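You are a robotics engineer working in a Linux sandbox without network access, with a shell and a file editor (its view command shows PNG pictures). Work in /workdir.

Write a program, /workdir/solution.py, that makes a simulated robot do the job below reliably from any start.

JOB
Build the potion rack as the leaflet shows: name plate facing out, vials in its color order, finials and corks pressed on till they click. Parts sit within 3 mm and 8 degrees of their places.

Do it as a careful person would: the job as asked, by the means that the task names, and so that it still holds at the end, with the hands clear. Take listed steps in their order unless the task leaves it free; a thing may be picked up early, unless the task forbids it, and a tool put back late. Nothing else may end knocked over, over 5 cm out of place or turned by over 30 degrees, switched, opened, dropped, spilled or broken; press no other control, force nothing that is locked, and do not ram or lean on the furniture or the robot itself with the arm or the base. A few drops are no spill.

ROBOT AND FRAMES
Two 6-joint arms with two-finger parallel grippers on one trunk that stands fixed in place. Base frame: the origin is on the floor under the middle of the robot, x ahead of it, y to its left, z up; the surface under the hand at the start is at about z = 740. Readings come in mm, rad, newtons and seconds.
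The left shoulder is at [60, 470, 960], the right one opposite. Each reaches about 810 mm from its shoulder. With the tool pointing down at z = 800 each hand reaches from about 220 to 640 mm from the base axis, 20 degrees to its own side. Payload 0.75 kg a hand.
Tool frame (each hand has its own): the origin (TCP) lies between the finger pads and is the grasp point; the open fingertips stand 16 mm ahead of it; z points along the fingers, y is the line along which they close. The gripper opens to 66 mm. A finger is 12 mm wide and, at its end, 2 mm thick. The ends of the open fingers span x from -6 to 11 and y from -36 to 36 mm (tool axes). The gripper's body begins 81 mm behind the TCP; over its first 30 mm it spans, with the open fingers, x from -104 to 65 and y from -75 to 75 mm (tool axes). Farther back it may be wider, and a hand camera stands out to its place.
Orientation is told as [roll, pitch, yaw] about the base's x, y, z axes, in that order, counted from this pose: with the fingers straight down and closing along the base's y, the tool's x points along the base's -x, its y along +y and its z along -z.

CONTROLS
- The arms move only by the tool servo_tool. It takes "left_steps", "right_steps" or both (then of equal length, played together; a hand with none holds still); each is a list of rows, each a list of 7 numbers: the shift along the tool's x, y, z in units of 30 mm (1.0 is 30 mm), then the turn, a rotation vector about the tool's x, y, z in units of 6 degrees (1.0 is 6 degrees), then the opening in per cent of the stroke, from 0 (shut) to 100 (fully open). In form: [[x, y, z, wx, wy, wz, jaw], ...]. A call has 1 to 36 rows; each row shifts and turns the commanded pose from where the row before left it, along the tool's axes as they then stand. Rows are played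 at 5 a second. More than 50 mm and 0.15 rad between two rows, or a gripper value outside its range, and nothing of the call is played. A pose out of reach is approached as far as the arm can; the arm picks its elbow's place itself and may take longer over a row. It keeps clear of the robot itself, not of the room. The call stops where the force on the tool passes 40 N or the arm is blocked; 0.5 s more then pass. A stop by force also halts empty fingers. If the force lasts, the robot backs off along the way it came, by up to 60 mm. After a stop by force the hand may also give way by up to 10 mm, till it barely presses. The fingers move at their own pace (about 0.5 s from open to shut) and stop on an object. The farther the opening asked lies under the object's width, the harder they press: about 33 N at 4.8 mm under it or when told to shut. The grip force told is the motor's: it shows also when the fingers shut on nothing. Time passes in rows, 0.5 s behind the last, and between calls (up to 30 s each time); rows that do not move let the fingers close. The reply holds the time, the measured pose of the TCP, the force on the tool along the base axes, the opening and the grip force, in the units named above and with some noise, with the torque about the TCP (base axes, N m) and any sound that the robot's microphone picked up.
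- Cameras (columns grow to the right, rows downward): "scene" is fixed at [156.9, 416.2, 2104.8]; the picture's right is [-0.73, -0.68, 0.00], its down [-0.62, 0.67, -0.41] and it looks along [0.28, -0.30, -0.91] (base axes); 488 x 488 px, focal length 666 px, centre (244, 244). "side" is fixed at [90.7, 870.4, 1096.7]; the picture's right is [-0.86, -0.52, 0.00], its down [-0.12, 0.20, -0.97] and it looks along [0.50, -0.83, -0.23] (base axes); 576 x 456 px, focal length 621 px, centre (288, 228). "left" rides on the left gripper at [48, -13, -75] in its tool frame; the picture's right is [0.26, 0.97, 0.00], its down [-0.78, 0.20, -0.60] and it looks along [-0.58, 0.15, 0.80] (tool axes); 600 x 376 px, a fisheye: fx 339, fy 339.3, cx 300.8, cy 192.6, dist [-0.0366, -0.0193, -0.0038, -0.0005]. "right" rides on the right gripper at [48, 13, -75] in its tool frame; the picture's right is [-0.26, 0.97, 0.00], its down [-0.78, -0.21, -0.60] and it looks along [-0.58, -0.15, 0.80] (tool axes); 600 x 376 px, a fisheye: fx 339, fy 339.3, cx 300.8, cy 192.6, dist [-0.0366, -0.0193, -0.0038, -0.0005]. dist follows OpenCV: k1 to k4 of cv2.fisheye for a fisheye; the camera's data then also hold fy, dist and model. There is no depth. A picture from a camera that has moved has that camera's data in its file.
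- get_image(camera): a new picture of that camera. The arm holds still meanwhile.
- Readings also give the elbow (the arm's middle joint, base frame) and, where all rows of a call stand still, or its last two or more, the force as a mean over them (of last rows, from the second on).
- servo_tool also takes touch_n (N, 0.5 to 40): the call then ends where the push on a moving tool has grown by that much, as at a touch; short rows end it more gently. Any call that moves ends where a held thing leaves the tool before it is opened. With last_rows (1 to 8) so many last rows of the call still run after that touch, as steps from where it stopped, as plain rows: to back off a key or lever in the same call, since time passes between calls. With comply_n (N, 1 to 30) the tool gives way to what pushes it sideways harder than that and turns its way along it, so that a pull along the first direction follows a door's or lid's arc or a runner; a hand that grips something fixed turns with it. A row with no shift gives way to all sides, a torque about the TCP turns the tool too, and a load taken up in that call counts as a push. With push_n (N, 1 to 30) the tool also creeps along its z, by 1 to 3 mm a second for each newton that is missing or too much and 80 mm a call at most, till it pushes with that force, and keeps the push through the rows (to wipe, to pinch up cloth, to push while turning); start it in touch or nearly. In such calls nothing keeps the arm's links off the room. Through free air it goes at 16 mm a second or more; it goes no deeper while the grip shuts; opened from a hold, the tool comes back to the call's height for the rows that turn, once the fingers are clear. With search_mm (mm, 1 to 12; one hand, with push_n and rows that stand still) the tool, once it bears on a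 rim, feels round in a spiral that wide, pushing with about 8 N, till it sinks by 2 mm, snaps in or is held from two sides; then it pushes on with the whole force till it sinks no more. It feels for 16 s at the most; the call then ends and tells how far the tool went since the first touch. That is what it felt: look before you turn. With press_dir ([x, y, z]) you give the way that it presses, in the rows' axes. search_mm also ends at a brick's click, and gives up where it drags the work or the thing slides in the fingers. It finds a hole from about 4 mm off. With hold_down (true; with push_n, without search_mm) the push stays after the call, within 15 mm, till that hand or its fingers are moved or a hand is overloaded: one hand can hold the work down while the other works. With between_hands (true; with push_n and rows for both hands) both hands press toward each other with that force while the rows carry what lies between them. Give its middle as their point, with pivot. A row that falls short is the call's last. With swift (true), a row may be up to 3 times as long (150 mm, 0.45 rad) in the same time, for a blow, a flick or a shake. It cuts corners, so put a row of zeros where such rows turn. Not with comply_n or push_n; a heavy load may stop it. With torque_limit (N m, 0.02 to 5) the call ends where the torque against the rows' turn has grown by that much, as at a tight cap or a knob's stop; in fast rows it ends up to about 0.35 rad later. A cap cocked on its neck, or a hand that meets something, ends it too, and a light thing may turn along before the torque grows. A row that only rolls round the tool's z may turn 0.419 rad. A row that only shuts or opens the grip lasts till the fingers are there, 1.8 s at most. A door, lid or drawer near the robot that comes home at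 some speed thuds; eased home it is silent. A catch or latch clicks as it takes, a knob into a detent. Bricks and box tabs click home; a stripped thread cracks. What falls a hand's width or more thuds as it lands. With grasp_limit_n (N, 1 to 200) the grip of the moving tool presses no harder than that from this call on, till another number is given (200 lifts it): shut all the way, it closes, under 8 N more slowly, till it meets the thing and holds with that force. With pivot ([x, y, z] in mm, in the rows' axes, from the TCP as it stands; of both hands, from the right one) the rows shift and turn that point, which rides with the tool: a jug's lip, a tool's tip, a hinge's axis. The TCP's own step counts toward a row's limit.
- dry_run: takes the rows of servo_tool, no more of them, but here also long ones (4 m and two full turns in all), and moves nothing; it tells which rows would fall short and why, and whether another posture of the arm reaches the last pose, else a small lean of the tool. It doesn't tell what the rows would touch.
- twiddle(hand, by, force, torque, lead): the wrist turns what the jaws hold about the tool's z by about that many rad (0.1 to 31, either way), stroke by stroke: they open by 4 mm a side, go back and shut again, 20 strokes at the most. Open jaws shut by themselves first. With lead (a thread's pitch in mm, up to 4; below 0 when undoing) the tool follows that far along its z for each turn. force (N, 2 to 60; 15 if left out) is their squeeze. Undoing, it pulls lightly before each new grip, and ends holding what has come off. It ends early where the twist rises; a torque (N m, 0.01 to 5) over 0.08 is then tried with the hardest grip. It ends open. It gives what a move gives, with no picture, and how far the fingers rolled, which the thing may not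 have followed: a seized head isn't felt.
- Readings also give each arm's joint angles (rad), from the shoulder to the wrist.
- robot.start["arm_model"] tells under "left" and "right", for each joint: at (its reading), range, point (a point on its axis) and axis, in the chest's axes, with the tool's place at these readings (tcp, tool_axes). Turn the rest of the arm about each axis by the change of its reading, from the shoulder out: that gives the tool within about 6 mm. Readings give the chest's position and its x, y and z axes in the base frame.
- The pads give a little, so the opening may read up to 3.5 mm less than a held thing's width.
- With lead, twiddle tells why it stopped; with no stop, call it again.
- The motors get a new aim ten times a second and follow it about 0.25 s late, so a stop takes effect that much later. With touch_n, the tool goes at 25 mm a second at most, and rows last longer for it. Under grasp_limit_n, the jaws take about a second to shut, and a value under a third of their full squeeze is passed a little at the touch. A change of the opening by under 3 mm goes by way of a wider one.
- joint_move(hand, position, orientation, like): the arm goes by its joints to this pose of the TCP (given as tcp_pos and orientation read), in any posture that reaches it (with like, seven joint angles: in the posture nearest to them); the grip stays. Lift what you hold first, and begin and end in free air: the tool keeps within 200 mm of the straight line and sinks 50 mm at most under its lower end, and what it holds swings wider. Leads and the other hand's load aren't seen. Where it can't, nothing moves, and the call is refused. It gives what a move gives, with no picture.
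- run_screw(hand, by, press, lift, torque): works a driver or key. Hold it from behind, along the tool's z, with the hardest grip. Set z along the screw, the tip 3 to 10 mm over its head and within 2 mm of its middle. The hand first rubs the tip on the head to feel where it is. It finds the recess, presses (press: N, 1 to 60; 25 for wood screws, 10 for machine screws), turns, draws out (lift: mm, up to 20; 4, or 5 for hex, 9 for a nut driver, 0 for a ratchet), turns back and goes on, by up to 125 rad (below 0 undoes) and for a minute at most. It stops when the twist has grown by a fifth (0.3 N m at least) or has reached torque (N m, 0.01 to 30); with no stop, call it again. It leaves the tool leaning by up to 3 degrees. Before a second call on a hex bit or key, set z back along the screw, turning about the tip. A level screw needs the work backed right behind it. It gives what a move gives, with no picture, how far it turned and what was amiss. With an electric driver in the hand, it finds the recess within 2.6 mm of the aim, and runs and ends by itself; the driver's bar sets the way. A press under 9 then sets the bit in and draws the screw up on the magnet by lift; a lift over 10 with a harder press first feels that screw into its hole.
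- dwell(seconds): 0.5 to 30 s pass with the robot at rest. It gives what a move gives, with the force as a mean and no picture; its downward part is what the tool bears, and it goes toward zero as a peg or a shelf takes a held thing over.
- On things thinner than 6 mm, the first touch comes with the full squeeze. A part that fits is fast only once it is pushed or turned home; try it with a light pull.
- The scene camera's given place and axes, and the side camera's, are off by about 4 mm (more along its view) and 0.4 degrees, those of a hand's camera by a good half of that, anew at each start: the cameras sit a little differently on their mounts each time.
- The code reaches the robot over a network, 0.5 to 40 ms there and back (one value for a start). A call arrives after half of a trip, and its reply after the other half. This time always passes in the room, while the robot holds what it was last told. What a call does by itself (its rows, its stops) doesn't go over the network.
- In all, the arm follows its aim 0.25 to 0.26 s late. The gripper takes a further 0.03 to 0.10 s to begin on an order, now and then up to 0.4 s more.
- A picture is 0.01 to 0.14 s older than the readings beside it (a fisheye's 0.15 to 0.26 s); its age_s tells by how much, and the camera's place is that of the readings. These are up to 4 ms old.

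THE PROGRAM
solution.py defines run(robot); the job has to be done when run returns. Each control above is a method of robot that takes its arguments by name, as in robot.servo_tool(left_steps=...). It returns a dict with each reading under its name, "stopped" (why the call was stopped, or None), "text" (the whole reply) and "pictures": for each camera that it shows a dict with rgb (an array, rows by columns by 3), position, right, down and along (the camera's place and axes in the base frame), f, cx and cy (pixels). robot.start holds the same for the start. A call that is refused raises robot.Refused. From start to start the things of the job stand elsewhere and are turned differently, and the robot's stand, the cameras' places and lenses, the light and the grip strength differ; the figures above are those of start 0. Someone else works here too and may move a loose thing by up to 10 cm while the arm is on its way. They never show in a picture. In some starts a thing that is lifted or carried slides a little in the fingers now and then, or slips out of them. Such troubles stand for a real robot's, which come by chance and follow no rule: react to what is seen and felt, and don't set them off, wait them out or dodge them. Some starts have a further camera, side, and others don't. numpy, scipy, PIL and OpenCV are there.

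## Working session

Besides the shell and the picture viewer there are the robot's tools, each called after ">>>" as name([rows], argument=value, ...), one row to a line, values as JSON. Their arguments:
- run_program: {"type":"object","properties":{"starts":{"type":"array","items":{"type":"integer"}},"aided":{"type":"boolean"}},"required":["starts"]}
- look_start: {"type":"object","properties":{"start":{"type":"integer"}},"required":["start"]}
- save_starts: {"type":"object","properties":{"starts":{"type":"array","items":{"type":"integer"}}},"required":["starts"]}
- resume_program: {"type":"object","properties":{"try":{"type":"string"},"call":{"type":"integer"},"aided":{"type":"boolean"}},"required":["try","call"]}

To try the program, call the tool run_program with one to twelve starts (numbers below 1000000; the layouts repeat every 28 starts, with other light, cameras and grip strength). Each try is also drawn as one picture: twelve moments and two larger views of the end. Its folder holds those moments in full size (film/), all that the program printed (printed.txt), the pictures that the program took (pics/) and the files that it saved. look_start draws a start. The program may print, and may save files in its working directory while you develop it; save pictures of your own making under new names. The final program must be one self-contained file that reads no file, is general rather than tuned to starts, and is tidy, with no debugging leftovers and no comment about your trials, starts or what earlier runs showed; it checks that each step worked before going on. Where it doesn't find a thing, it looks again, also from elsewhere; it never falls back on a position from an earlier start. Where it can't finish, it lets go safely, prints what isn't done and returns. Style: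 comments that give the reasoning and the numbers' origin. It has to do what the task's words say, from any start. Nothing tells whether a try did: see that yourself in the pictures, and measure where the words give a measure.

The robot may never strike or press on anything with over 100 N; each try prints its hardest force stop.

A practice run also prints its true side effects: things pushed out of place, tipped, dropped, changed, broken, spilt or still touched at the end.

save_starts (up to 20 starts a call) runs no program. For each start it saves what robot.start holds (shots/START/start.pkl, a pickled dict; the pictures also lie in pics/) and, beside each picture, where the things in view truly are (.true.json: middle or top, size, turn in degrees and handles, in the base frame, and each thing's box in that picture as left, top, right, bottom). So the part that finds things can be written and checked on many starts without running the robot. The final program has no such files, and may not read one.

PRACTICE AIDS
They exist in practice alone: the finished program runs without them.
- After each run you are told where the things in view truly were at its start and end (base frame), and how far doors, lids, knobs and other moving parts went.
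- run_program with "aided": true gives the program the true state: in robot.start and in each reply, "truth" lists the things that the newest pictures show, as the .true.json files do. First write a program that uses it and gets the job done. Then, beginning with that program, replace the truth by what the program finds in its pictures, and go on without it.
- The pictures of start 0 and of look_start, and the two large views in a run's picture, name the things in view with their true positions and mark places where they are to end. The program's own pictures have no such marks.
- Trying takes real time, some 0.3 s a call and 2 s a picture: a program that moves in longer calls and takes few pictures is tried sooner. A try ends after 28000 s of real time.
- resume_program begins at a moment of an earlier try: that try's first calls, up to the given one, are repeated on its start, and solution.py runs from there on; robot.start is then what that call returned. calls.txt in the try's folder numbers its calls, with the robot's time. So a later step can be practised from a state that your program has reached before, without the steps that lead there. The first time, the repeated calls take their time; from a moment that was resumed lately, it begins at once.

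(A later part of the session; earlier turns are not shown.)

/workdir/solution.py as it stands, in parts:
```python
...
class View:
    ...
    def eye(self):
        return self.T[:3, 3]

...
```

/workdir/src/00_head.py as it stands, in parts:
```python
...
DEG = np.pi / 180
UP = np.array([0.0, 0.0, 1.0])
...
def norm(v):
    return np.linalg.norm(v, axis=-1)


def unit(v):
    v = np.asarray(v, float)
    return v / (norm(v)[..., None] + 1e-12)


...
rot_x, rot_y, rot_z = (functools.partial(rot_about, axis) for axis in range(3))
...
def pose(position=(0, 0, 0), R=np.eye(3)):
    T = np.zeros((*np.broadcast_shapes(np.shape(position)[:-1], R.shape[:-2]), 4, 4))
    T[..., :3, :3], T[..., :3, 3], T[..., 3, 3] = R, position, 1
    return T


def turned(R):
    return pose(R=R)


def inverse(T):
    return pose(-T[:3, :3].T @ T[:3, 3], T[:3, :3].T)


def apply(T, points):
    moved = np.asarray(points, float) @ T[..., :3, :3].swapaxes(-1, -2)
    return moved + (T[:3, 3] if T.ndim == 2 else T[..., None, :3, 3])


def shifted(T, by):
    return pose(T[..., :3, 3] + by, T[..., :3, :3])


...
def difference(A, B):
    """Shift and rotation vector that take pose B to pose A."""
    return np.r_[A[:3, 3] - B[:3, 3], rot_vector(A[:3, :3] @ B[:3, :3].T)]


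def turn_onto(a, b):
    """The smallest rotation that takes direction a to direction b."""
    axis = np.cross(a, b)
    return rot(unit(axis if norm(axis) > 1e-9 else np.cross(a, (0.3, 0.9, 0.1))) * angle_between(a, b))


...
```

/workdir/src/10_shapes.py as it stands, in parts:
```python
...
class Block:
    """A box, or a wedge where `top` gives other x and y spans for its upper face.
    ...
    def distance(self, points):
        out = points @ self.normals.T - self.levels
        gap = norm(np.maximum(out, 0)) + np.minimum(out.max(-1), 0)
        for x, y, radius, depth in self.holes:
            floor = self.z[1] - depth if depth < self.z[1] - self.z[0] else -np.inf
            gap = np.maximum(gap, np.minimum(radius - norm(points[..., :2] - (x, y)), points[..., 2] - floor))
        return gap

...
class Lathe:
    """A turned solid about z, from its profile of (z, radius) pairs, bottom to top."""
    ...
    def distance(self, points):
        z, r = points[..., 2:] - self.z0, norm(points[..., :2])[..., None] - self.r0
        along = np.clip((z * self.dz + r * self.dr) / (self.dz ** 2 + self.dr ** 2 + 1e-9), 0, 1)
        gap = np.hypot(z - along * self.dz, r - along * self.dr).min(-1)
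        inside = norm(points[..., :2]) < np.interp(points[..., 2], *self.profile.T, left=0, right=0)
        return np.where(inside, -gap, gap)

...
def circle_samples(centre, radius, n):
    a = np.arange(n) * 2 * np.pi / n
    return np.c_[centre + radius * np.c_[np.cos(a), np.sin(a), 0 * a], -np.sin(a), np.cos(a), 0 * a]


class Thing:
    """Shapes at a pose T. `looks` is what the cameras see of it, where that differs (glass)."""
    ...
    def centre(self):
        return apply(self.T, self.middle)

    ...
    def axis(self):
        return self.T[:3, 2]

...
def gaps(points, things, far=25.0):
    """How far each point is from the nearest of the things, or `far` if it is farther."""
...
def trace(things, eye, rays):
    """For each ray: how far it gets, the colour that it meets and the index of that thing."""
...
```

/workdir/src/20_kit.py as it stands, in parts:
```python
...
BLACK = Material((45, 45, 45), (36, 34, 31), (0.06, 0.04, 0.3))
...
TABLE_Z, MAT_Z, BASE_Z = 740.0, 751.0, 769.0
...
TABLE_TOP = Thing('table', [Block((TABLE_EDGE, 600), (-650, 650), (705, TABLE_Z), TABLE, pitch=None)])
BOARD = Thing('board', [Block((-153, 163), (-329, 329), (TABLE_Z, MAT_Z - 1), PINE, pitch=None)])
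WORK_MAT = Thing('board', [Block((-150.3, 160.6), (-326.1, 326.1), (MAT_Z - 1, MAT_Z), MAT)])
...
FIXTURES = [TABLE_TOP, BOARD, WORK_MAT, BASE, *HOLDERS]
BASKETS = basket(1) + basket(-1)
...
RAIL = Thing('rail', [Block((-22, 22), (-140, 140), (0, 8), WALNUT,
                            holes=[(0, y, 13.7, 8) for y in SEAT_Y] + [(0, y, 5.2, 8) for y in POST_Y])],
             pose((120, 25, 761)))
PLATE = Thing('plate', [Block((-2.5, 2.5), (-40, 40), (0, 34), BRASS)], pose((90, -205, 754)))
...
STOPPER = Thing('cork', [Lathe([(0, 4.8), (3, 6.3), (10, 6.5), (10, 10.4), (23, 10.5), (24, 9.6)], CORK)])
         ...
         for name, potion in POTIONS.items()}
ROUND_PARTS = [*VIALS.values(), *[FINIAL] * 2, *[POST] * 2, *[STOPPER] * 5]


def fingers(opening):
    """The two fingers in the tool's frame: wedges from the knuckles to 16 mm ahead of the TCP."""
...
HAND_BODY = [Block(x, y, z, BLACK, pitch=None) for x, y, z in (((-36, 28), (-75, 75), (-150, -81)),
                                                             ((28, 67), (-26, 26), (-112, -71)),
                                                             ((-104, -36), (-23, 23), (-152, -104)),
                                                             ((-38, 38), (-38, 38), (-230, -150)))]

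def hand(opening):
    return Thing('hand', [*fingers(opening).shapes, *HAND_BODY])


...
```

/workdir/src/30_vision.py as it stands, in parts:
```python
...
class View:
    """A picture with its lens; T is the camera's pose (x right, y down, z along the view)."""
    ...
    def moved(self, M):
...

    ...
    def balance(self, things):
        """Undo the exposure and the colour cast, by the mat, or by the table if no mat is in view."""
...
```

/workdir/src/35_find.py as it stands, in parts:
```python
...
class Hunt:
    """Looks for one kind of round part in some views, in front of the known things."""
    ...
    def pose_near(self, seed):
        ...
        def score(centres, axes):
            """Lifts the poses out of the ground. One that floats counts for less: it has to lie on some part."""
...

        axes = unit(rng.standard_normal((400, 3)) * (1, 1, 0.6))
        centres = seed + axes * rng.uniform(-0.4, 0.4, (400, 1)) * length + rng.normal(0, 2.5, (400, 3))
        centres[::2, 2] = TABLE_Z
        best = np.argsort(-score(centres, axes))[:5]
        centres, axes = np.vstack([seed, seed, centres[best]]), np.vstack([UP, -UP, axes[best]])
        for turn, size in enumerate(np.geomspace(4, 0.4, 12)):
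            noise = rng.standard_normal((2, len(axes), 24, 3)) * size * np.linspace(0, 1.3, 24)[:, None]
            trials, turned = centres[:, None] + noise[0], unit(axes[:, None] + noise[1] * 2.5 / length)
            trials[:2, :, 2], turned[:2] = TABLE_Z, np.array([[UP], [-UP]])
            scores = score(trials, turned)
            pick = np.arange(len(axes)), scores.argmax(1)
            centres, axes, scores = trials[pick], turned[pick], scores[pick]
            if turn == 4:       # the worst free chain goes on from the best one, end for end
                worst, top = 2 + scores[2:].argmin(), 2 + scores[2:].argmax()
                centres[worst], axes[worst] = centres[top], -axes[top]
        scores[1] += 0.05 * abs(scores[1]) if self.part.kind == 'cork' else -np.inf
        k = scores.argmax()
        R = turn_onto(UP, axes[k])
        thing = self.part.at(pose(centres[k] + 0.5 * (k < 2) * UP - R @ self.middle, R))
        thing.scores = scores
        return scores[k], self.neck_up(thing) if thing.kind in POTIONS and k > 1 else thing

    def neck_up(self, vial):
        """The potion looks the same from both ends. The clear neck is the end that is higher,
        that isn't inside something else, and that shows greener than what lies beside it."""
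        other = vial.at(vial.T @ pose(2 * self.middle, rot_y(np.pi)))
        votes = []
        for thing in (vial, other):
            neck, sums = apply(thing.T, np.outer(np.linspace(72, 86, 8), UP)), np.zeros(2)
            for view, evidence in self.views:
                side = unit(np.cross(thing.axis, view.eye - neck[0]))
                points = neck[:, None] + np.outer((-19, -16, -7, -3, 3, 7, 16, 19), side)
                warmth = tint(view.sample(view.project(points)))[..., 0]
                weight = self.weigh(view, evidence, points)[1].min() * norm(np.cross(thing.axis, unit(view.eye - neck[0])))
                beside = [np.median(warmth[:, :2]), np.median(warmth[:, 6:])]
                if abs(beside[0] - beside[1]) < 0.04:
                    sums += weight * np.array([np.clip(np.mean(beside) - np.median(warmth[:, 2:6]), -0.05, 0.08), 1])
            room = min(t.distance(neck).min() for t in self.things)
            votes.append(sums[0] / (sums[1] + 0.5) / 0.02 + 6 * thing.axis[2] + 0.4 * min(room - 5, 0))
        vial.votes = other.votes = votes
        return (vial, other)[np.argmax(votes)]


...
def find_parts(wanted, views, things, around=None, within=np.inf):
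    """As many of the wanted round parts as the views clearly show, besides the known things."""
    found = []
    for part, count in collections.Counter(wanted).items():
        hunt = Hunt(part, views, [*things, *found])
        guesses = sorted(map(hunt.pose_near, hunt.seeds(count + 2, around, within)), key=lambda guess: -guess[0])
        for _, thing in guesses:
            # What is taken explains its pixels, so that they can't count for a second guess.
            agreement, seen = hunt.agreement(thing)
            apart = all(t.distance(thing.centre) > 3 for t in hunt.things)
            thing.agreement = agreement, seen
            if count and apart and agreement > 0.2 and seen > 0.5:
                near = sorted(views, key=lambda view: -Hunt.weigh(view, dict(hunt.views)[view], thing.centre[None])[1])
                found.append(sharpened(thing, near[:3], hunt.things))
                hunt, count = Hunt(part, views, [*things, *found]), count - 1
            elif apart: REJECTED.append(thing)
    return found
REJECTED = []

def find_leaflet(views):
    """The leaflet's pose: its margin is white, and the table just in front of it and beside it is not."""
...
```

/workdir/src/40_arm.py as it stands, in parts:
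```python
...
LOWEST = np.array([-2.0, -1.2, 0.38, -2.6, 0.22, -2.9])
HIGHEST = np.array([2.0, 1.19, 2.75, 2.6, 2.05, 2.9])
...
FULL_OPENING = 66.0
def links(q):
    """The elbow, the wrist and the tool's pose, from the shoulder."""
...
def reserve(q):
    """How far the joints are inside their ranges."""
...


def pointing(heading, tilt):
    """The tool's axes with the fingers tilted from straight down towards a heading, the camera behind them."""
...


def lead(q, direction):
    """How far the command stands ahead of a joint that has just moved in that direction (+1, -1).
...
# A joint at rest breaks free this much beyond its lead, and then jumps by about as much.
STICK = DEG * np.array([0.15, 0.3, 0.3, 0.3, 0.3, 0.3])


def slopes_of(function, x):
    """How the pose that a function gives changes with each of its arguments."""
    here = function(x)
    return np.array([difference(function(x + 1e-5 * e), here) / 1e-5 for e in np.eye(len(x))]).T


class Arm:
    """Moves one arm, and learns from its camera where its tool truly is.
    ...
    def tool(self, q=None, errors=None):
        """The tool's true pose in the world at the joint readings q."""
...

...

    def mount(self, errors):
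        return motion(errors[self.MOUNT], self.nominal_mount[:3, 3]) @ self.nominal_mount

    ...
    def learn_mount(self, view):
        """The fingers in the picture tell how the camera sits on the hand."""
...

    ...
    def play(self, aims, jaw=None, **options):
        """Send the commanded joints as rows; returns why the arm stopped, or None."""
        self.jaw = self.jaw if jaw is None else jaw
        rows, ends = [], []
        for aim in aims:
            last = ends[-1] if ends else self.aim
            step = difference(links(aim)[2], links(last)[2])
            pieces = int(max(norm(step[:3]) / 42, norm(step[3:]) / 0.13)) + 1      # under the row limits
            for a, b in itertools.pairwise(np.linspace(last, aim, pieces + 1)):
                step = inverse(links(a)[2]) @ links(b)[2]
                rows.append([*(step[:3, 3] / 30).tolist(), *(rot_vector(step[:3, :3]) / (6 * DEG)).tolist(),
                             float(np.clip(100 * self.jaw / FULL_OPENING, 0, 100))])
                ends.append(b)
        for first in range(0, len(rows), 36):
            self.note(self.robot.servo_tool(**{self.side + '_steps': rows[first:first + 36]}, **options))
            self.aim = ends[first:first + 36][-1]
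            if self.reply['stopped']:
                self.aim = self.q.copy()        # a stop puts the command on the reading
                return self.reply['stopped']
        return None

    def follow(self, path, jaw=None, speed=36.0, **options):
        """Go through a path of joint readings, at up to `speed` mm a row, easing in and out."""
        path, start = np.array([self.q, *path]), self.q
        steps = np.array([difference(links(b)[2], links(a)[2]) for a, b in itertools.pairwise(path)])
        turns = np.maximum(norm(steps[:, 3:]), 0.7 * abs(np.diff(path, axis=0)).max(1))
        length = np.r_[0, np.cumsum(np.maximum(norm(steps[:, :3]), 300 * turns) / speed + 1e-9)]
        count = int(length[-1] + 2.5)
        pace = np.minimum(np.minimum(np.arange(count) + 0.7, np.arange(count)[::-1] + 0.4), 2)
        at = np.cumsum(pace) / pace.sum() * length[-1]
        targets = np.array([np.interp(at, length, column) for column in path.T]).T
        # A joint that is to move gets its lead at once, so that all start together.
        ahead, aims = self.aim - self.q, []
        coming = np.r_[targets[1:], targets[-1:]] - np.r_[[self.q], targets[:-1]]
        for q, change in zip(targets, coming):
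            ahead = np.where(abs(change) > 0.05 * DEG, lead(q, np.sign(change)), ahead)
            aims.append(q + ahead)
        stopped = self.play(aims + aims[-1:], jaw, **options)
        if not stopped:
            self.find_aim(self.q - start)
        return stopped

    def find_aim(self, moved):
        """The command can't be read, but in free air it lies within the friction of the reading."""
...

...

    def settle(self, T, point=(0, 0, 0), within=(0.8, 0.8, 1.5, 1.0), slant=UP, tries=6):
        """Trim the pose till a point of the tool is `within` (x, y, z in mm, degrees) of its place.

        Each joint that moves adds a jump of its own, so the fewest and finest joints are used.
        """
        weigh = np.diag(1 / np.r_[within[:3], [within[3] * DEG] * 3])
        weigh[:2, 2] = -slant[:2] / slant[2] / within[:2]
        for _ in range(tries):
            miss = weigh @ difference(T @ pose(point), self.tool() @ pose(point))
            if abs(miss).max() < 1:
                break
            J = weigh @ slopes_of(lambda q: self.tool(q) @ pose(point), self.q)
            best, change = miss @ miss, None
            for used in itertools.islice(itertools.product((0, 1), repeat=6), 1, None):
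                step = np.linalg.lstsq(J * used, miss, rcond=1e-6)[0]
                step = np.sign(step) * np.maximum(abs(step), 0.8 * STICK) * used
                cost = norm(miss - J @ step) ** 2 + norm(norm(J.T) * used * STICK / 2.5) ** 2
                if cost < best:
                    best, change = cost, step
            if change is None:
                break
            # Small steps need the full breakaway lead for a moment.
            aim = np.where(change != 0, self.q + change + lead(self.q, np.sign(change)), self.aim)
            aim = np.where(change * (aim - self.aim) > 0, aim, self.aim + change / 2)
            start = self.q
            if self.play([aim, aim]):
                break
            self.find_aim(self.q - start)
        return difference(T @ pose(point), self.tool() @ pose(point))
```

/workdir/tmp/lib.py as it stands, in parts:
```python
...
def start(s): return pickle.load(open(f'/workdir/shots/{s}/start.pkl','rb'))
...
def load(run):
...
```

View /workdir/tmp/a.png

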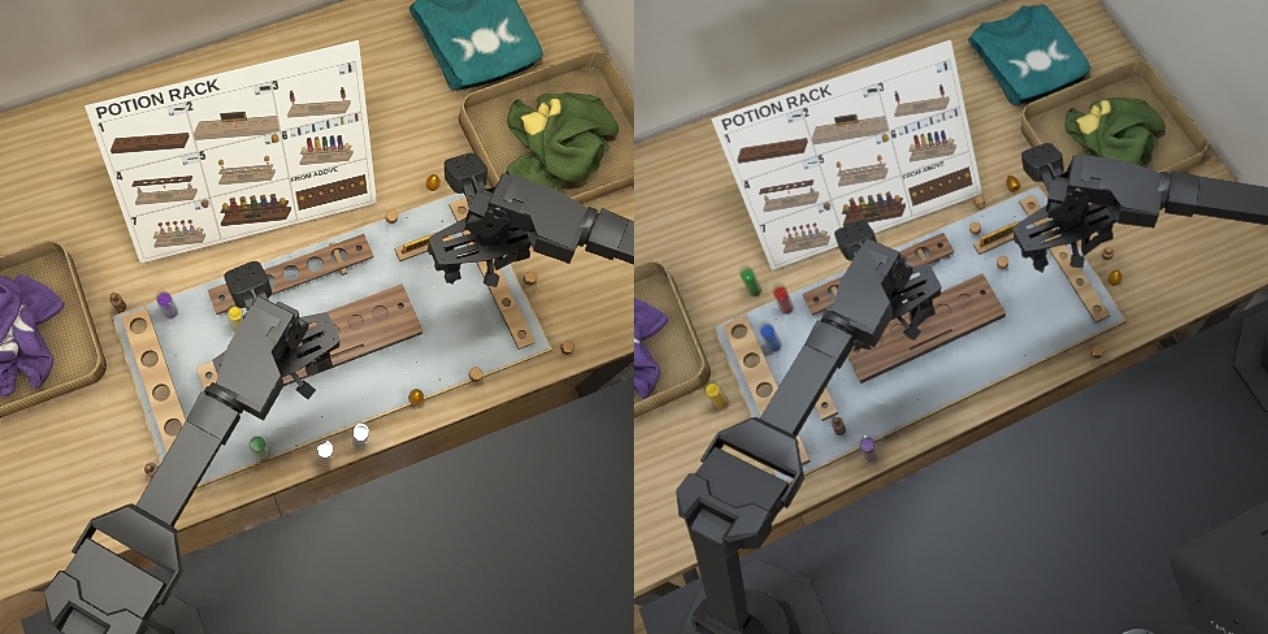

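```bash
cd /workdir; python3 - <<'E'
import re
p='src/40_arm.py'; s=open(p).read()
s=s.replace('''STICK = DEG * np.array([0.15, 0.3, 0.3, 0.3, 0.3, 0.3])
''','''STICK = DEG * np.array([0.15, 0.3, 0.3, 0.3, 0.3, 0.3])
# N mm for each rad that the command lies beyond a blocked joint; measured by pressing on the mat.
STIFFNESS = 1000 * np.array([350, 290, 360, 70, 68, 25])


class Setback(Exception):
    """Something went otherwise than planned, so that the step has to be taken up anew."""
''')
s=s.replace('''    def mount(self, errors):''','''    def limbs(self, q):
        """Shoulder, elbow and wrist in the world."""
        elbow, wrist, _ = links(q + self.errors[:6])
        return apply(self.base, self.shoulder + np.stack([0 * elbow, elbow, wrist], -2))

    @property
    def held(self):
        """The load where it is in the world; `load` itself has its pose in the tool's frame."""
        return self.load.at(self.tool() @ self.load.T)

    @property
    def things(self):
        """The arm as it stands, with its load."""
        bones = [LIMB.at(pose(a, turn_onto(UP, unit(b - a)))) for a, b in itertools.pairwise(self.limbs(self.q))]
        return [hand(round(self.opening)).at(self.tool()), *bones] + ([self.held] if self.load else [])

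    def mount(self, errors):''')
s=s.replace('''        """Send the commanded joints as rows; returns why the arm stopped, or None."""''','''        """Send the commanded joints as rows."""''')
s=s.replace('''                return self.reply['stopped']
        return None
''','''                raise Setback(f"the {self.side} arm stopped: {self.reply['stopped']}")
''')
s=s.replace('''        stopped = self.play(aims + aims[-1:], jaw, **options)
        if not stopped:
            self.find_aim(self.q - start)
        return stopped
''','''        self.play(aims + aims[-1:], jaw, **options)
        self.find_aim(self.q - start)
''')
s=s.replace('''    def settle(self, T, point=(0, 0, 0), within=(0.8, 0.8, 1.5, 1.0), slant=UP, tries=6):
        """Trim the pose till a point of the tool is `within` (x, y, z in mm, degrees) of its place.
''','''    def slopes(self, point):
        """How a point of the tool shifts and turns with each joint."""
        return slopes_of(lambda q: self.tool(q) @ pose(point), self.q)

    def settle(self, T, point, within, slant=UP, tries=6):
        """Trim the pose till a point of the tool is `within` (3 mm, 3 degrees) of its place, or of
        the slanting line through it.
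''')
s=s.replace('''        weigh = np.diag(1 / np.r_[within[:3], [within[3] * DEG] * 3])''','''        weigh = np.diag(1 / np.multiply(within, (1, 1, 1, DEG, DEG, DEG)))''')
s=s.replace('''            J = weigh @ slopes_of(lambda q: self.tool(q) @ pose(point), self.q)''','''            J = weigh @ self.slopes(point)''')
s=s.replace('''            if self.play([aim, aim]):
                break
            self.find_aim(self.q - start)
        return difference(T @ pose(point), self.tool() @ pose(point))''','''            self.play([aim, aim])
            self.find_aim(self.q - start)
        return abs(weigh @ difference(T @ pose(point), self.tool() @ pose(point))).max()

    def dip(self, point, depth):
        """Lower a point of the tool by the shoulder alone: the other joints stay stuck, so it comes
        down on a known arc."""
        turn = -depth / self.slopes(point)[2, 1]
        aims = np.tile(self.aim, (4, 1))
        aims[:, 1] = self.q[1] + lead(self.q, np.sign(turn))[1] + turn * np.array([0.3, 0.65, 1, 1])
        self.play(aims)

    def press(self, T, point, force):
        """Press a point of the tool straight down, at the pose T. Each joint gets the command that
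        its share of the load calls for; a command that is merely lower would push outwards as well."""
        q, give = self.joints(T), -force * self.slopes(point)[2] / STIFFNESS
        aim = q + give + lead(q, np.clip(give / (0.3 * DEG), -1, 1))
        self.play([(self.aim + aim) / 2, aim, aim])

    def relax(self):
        """Take the push off, so that the hand doesn't jump when it lets go."""
        self.play([self.q + lead(self.q, 0)] * 2)

    def grip(self, jaw):
        self.play([self.aim], jaw)''')
open(p,'w').write(s)

p='src/20_kit.py'; s=open(p).read()
s=s.replace('''def hand(opening):
    return Thing('hand', [*fingers(opening).shapes, *HAND_BODY])
''','''LIMB = Thing('limb', [Lathe([(0, 42), (300, 42)], BLACK)])
TRUNK = Thing('trunk', [Block((-200, 100), (-350, 350), (0, 1300), BLACK, pitch=None)])       # in the base frame


@functools.cache
def hand(opening):
    return Thing('hand', [*fingers(opening).shapes, *HAND_BODY])
''')
open(p,'w').write(s)

p='src/35_find.py'; s=open(p).read()
s=s.replace("        thing.scores = scores\n","").replace("        vial.votes = other.votes = votes\n","").replace("            thing.agreement = agreement, seen\n","").replace("            elif apart: REJECTED.append(thing)\n","").replace("REJECTED = []\n","\n")
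s=s.replace("trials, turned = centres","trials, leans = centres").replace("turned[:2] =","leans[:2] =").replace("score(trials, turned)","score(trials, leans)").replace("turned[pick]","leans[pick]")
open(p,'w').write(s)
E
cat > src/50_cell.py <<'E'


# ---------------------------------------------------------------------------------------------
# Both arms among the things: room, routes, and where to look from
# ---------------------------------------------------------------------------------------------

WAY_ROOM = 12.0     # kept from all things on the way: a moving hand strays by up to 5 mm
ARM_ROOM = 45.0     # kept from the other arm: nearer, the robot's own guard pushes the two apart
# For the left hand: x, y, z, and heading and tilt in degrees. With their mirror images for the
# right hand, these show each place on and round the board from two sides or more.
SURVEY = [(-180, 100, 960, -15, 0), (-180, 250, 940, -75, 12), (20, 330, 940, -80, 12), (60, 450, 940, -90, 12),
          (-50, 260, 940, 15, 0), (-130, 450, 940, -90, 12), (-250, 330, 940, 0, 0)]
PARK = (-230, 480, 1000, 0, 0)


@functools.cache
def hand_shell(opening):
    """Points all over the hand, and the room that each needs; the fingertips' place is known best."""
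    points = np.vstack([shape.shell(6 if shape.z[1] > 0 else 13) for shape in hand(opening).shapes])
    return points, np.interp(-points[:, 2], (0, 80), (0, 4))


def room(tools, opening, things, far, load=None):
    """For each pose of the tool: the room between the things and the hand with its load, up to `far`."""
    points, need = hand_shell(round(opening))
    if load:
        shell = apply(load.T, load.shapes[0].shell(6))
        points, need = np.vstack([points, shell]), np.r_[need, np.zeros(len(shell))]
    return np.concatenate([np.minimum((gaps(apply(some, points), things, far + 4) - need).min(-1), far)
                           for some in np.array_split(tools, len(tools) // 60 + 1)])


def mirrored(arm, x, y, z, heading, tilt):
    return pose((x, arm.sign * y, z), pointing(arm.sign * heading * DEG, tilt * DEG))


class Cell:
    """The arms and what is known of the things: `loose` parts, `built` ones, and `lost` ones,
    which keep the pose where they last were."""

    def __init__(self, robot, base):
        self.robot, self.base = robot, base
        self.arms = [Arm(robot, side, base) for side in ('left', 'right')]
        self.furniture = [*BASKETS, TRUNK.at(base)]
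        self.loose, self.built, self.lost = [RAIL, PLATE], [], list(ROUND_PARTS)

    def things(self, *without):
        return [t for t in (*FIXTURES, *self.furniture, *self.built, *self.loose) if t not in without]

    def other(self, arm):
        return self.arms[arm is self.arms[0]]

    def look(self, arm):
        return arm.look([*self.things(*FIXTURES), *self.other(arm).things])

    # Moving

    def apart(self, arm, q):
        """For each posture: the room between this arm and the other one."""
        things, (_, elbow, wrist) = self.other(arm).things, np.moveaxis(arm.limbs(q), -2, 0)
        forearm = np.linspace(elbow, wrist, 6, axis=1)
        shell = apply(arm.tool(q), hand_shell(round(FULL_OPENING))[0][::5])
        return np.minimum(gaps(shell, things, 2 * ARM_ROOM).min(1), gaps(forearm, things, 3 * ARM_ROOM).min(1) - 42)

    def route(self, arm, T, opening, descend=True):
        """Straight up, across by the joints, and straight down, as low as the things allow: what
        slips out of the fingers then falls least. Gives the joints and the room along the way."""
        things, rises, ends = self.things(), np.arange(0, 260, 6.0), []

        def rooms(q):
            return room(arm.tool(q), opening, things, 40, arm.load)

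        for end in (arm.tool(), T):
            q = np.clip(arm.joints(shifted(end, rises[:, None] * UP)), LOWEST - 0.08, HIGHEST + 0.02)
            ends.append((q, rooms(q), end[2, 3] + rises))
        tried = None
        for height in np.arange(MAT_Z, 1060, 15):
            tops = [np.argmax((free >= WAY_ROOM) & (z >= height)) for _, free, z in ends]
            if tops == tried:
                continue
            tried, (up, down) = tops, [(q[:top + 1], free[:top + 1]) for (q, free, _), top in zip(ends, tops)]
            across = np.linspace(up[0][-1], down[0][-1], int(abs(up[0][-1] - down[0][-1]).max() / 0.025) + 2)
            across = across, rooms(across)
            if across[1].min() >= WAY_ROOM - 1:
                legs = [up, across] + descend * [(down[0][::-1], down[1][::-1])]
                return [np.concatenate(column) for column in zip(*legs)]
        return None

    def passes(self, arm, path):
        """Whether the path keeps off the other arm, or at least gets no nearer than it begins."""
        apart = self.apart(arm, path[::2])
        return apart.min() >= min(ARM_ROOM, apart[0] - 3)

    def travel(self, arm, route, jaw):
        path, free = route
        # Slow where it is tight, and a little before: the arm trails its command and cuts corners.
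        free = np.min([np.roll(np.r_[free, free[-1:], free[:1]], k) for k in (-1, 0, 1)], 0)[:-2]
        arm.follow(path, jaw, np.clip(4 + 0.8 * free, 7, 36))

    def move(self, arm, T, jaw=None, descend=True):
        """Go to a pose, or with descend=False only to where there is room over it."""
        route = self.route(arm, T, max(arm.opening, jaw or 0), descend)
        if not route:
            raise Setback(f'no way for the {arm.side} hand')
        if not self.passes(arm, route[0]):
            self.park(self.other(arm))
        self.travel(arm, route, jaw)

    def rise(self, arm, more=0.0):
        """Straight up out of a tight place, and then some more."""
        self.move(arm, shifted(arm.tool(), more * UP), descend=False)

    def park(self, arm):
        route = self.route(arm, mirrored(arm, *PARK), FULL_OPENING)
        if not route or arm.load:
            raise Setback(f"the {arm.side} hand can't make way")
        self.travel(arm, route, FULL_OPENING)

    # Looking

    def vantage(self, arm, points, doubt, seen=(), distances=(230, 290)):
        """Take the arm to where a picture tells most of the points' place, whose covariance is
        `doubt`. The `seen` thing is the one that they lie on."""
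        R = pointing(*np.meshgrid(np.arange(-180, 180, 15) * DEG, np.array([0, 15, 30]) * DEG)).reshape(-1, 3, 3)
        camera, target = turned(R) @ arm.nominal_mount, points.mean(0)
        sight = camera[:, :3, :3] @ unit((0, -0.1, 1))          # over the picture's middle, off the fingers
        q = arm.joints(np.vstack([pose(target - d * sight - camera[:, :3, 3], R) for d in distances]))
        q = np.vstack([arm.q, q[reserve(q) > 0.03]])
        good = room(arm.tool(q), FULL_OPENING, self.things(), 20) >= 20
        q = q[good & (self.apart(arm, q) > ARM_ROOM + 15)]
        blinds = [t for t in (*self.things(), *self.other(arm).things) if t.kind == 'hand' or t.distance(target) > 1]
        costs = []
        for joints in q:
            camera = arm.tool(joints) @ arm.nominal_mount
            rays, at = points - camera[:3, 3], apply(inverse(camera), target)
            shown = np.mean(trace(blinds, camera[:3, 3], unit(rays))[0] > norm(rays) - 3)
            shown *= abs(at[0]) < 0.6 * at[2] and -0.4 * at[2] < at[1] < 0.2 * at[2]
            # A picture fixes a place to 0.2 mm across its line of sight at 250 mm, and not along it.
            across = np.eye(3) - np.outer(*[unit(rays.mean(0))] * 2)
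            left = np.linalg.inv(np.linalg.inv(doubt) + across * (shown * 250 / norm(at) / 0.2) ** 2)
            costs.append(np.log(np.diag(left) @ (1, 1, 0.3)) + 0.25 * abs(joints - arm.q).max() ** 0.5
                         if shown else np.inf)
        for k in np.argsort(costs)[:12]:
            if np.isinf(costs[k]):
                break
            if (q[k] == arm.q).all():
                return True
            route = self.route(arm, arm.tool(q[k]), FULL_OPENING)
            if route and self.passes(arm, route[0]):
                self.travel(arm, route, FULL_OPENING)
                return True
        return False

    def survey(self):
        """Look over the whole place with both hands. This also teaches the arms their errors."""
        views = []
        self.park(self.arms[1])
        for arm in self.arms:
            for k, place in enumerate(SURVEY):
                self.move(arm, mirrored(arm, *place), FULL_OPENING)
                views.append(self.look(arm))
                if k < 3:
                    arm.learn_mount(views[-1])
        if not any(thing.kind == 'leaflet' for thing in self.furniture):
            scene = View(self.robot.get_image(camera='scene')['pictures']['scene']).moved(self.base)
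            scene.balance(FIXTURES)
            self.furniture.append(find_leaflet([*views, scene]))
        self.update(views)

    def search(self, place):
        """Look round a place from three sides."""
        views, info = [], np.eye(3) / 10
        points = np.r_[place[:2], MAT_Z + 25] + circle_samples(0 * UP, 40, 8)[:, :3]
        for arm in sorted(self.arms, key=lambda arm: -arm.sign * place[1]):
            if len(views) < 3 and self.other(arm).things[0].distance(points).min() < 250:
                self.park(self.other(arm))
            while len(views) < 3 and self.vantage(arm, points, np.linalg.inv(info), distances=(260, 330)):
                if views and norm(views[-1].eye - apply(arm.tool(), arm.nominal_mount[:3, 3])) < 20:
                    break
                views.append(self.look(arm))
                info += 25 * (np.eye(3) - np.outer(*[unit(points.mean(0) - views[-1].eye)] * 2))
        if views:
            self.update(views, place, 140)

    def lose(self, part):
        self.loose.remove(part)
        self.lost.append(part)

    def missing(self, part, views):
        """Whether the views show that a round part is no longer where it was."""
        agreement, seen = Hunt(part, views, self.things(part)).agreement(part)
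        return seen > 0.5 and agreement < 0.1

    def update(self, views, around=None, within=np.inf):
        """Strike off the loose parts that the views show to be gone, and look for all that are lost."""
        for part in list(self.loose):
            if part.kind in ROUND and (around is None or norm(part.centre - around) < within) \
                    and self.missing(part, views):
                self.lose(part)
        wanted = [ROUND[part.kind] for part in self.lost if part.kind in ROUND]
        for part in find_parts(wanted, views, self.things(), around, within):
            self.lost.remove(min((p for p in self.lost if p.kind == part.kind),
                                 key=lambda p: norm(p.centre - part.centre)))
            self.loose.append(part)
E
cat > src/60_plan.py <<'E'


# ---------------------------------------------------------------------------------------------
# Planning: how to hold a part, and whether to set it down on the way for a better hold
# ---------------------------------------------------------------------------------------------

PAD = np.array([3.0, 0.0, 9.0])     # the middle of the pads' ends, in the tool's frame
REGRASP = 3.5                       # what setting down and taking anew costs; a tilt of 30 degrees costs 1


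class Holds:
    """The ways to hold a kind of part: G are its poses in the tool's frame, `spins` the turns of
    the part that change nothing. `points` are where the pads may lie, each with a cost."""

    def __init__(self, part, width, opening, points, headings, tilts, spins):
        ways = [(pose(PAD) @ inverse(pose(point[:3], pointing(heading * DEG, tilt * DEG))), point[3])
                for point in points for heading in headings for tilt in tilts]
        self.G, self.costs = (np.array(column) for column in zip(*ways))
        self.tools = turned(rot_z(np.arange(spins) * 2 * np.pi / spins))[:, None] @ np.linalg.inv(self.G)
        self.width, self.opening = width, opening
        self.costs[room(self.tools[0], opening, [part.at(np.eye(4))], 5) < 0.5] = np.inf


@functools.cache
def holds(kind):
    """Round parts are held at their widest, high enough for the fingertips to clear the seat; the
    jaws come 6 to 7 mm off on each side. The rail is held by a web between two of its holes: the
    jaws then close along it, so that the hand can tilt outwards, which it must to reach that far."""
    if kind == 'plate':
        return Holds(PLATE, 5.5, 24, [(0, 0, 26, 0)], (90, -90), np.arange(-45, 46, 7.5), 1)
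    if kind == 'rail':
        webs = [(0, y, z, abs(y) / 60 + z / 8) for y in (-64.5, -21.5, 21.5, 64.5) for z in (5.5, 9.5)]
        return Holds(RAIL, 15.5, 30, webs, (0,), np.arange(-45, 46, 5), 2)
    width, heights = dict(post=(19.6, [(32, 0)]), finial=(24.2, [(12.5, 0)]), cork=(21.1, [(19, 0)])).get(
        kind, (26, [(63, 0), (42, 0.5)]))
    return Holds(ROUND[kind], width, width + 13, [(0, 0, *h) for h in heights], (0,), np.arange(-150, 151, 7.5), 24)


def squared(part):
    """A round part's pose, spun so that its y axis is level."""
    if part.kind not in ROUND:
        return part.T
    y = unit(np.cross(UP, part.axis) + (0, 1e-6, 0))
    return pose(part.T[:3, 3], np.c_[np.cross(y, part.axis), y, part.axis])


class Site:
    """A pose of a part. For each arm and hold: the best pose of the tool there, and what it costs."""

    def __init__(self, cell, part, things, seat=None):
        self.part, self.seat, way = part, seat, holds(part.kind)
        tools = squared(part) @ way.tools
        tilt, roll = np.arccos(np.clip(-tools[..., 2, 2], -1, 1)), np.arcsin(abs(tools[..., 2, 1]))
        reserves = np.array([np.minimum(reserve(arm.joints(tools)), reserve(arm.joints(shifted(tools, 50 * UP))) + 0.06)
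                             for arm in cell.arms])
        # Tilted, the hand sees less of its load and has less of a hold on it when it presses.
        costs = ((1.5 if seat else 1) * (tilt / (30 * DEG)) ** 2 + (roll / (15 * DEG)) ** 2 + way.costs / 2
                 + (np.maximum(0.12 - reserves, 0) / 0.1) ** 2)
        costs[(reserves < 0) | (tilt > 76 * DEG) | (roll > 31 * DEG)] = np.inf
        possible, free = np.isfinite(costs).any(0), np.zeros(tilt.shape)
        if possible.any():
            free[possible] = room(tools[possible], way.opening, things, 6)
        costs += np.where(free < 1, np.inf, ((6 - free) / 3) ** 2)
        self.costs = costs.min(1).ravel()
        self.tools = tools[costs.argmin(1), np.arange(len(way.G))].reshape(-1, 4, 4)


def free_spots(things, count=5):
    """The roomiest places on the mat, well apart from one another."""
    places = np.stack([*np.meshgrid(np.arange(-120, 131, 6.0), np.arange(-270, 271, 6.0)), np.full((91, 42), MAT_Z + 6)], -1)
    free = gaps(places, [t for t in things if t not in (TABLE_TOP, BOARD, WORK_MAT)], 60.0)
    free -= norm(places[..., :2] - (-100, 0)) / 40          # both hands reach the front of the middle best
    spots = []
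    while len(spots) < count and free.max() > 22:
        spots.append(places[np.unravel_index(free.argmax(), free.shape)] * (1, 1, 0) + MAT_Z * UP)
        free[norm(places - spots[-1]) < 75] = 0
    return spots


def stopovers(cell, part, things, lying):
    """Sites where a round part can be stood on the mat, or laid on it in eight directions."""
    part, sites = ROUND[part.kind], []
    for spot in free_spots(things):
        poses = [pose(spot)]
        if lying:
            rest = pose(spot + part.corners[:, 0].max() * UP)
            poses = [rest @ turned(rot_z(a * DEG) @ rot_y(90 * DEG)) @ pose(-part.middle) for a in range(0, 360, 45)]
        for T in poses:
            others = [t for t in things if t not in (TABLE_TOP, BOARD, WORK_MAT)]
            if gaps(apply(T, part.shapes[0].shell(6)), others).min() > 10:
                sites.append(Site(cell, part.at(T), things))
                # A post stands on a tenon 7 mm wide, and anything that lies may roll.
                sites[-1].costs += 0.5 if lying else 1.5 * (part.kind == 'post')
    return sites


Leg = collections.namedtuple('Leg', 'cost arm part pick site put')


def first_leg(cell, starts, ends, between=()):
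    """The first leg of the cheapest way from one of the starts to one of the ends. A leg keeps its
    arm and its hold; up to three sites in between may change them."""
    sites, costs = [*ends, *between], np.array([site.costs for site in (*ends, *between)])
    onward = np.r_[np.zeros(len(ends)), np.full(len(between), np.inf)]
    for _ in range(3):
        by_hold = (costs + onward[:, None]).min(0)
        onward[len(ends):] = REGRASP + (costs[len(ends):] + by_hold).min(1, initial=np.inf)
    total = np.array([start.costs for start in starts])[:, None] + costs + onward[:, None]
    a, b, k = np.unravel_index(total.argmin(), total.shape)
    return Leg(total[a, b, k], cell.arms[2 * k // costs.shape[1]], starts[a].part, starts[a].tools[k],
               sites[b], sites[b].tools[k])


def cheapest(cell, parts, seats, without=()):
    """The best first leg for one of the parts to one of the seats, as if some things weren't there."""
    things = cell.things(*without)
    starts = [Site(cell, part, cell.things(part, *without)) for part in parts]
    others = things if len(parts) > 1 else cell.things(*parts, *without)
    ends = [Site(cell, seat.part, others, seat) for seat in seats]
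    leg, between = first_leg(cell, starts, ends), []
    for lying, worth in ((False, REGRASP + 1), (True, 2 * REGRASP + 2)):
        if parts[0].kind in ROUND and leg.cost > worth:
            between += stopovers(cell, parts[0], cell.things(*parts) if len(parts) == 1 else cell.things(), lying)
            leg = first_leg(cell, starts, ends, between)
    return leg


def plan(cell, parts, seats):
    """The next leg. Where other loose parts make the way much harder, one of them is moved first."""
    leg = cheapest(cell, parts, seats)
    if leg.cost > 2 * REGRASP:
        others = [t for t in cell.loose if t.kind in ROUND and t not in parts]
        ideal = cheapest(cell, parts, seats, others)
        tools, opening = np.array([ideal.pick, ideal.put]), holds(ideal.part.kind).opening
        blockers = [t for t in others if room(tools, opening, [t], 5).min() < 4]
        if ideal.cost + 2 * REGRASP * len(blockers) < leg.cost:
            # The hand's whole shadow is to stay clear.
            shadow = [hand(round(opening)).at(shifted(T, -drop * UP)) for T in tools for drop in (0, 40, 80)]
            for part in blockers:
                things = cell.things(part)
                ends = stopovers(cell, part, [*things, ideal.site.part], abs(part.axis[2]) < 0.7)
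                ends = [site for site in ends if gaps(site.part.centre[None], shadow, 60.0)[0] > 35]
                aside = ends and first_leg(cell, [Site(cell, part, things)], ends)
                if aside and np.isfinite(aside.cost):
                    return aside
    if np.isinf(leg.cost):
        raise Setback(f'no way to bring the {parts[0].kind} to its place')
    return leg
E
python3 - <<'E'
p='/workdir/src/20_kit.py'; s=open(p).read()
s=s.replace('''*[STOPPER] * 5]
''','''*[STOPPER] * 5]
ROUND = {part.kind: part for part in ROUND_PARTS}
''')
open(p,'w').write(s)
E
```

```text
(no output)
```

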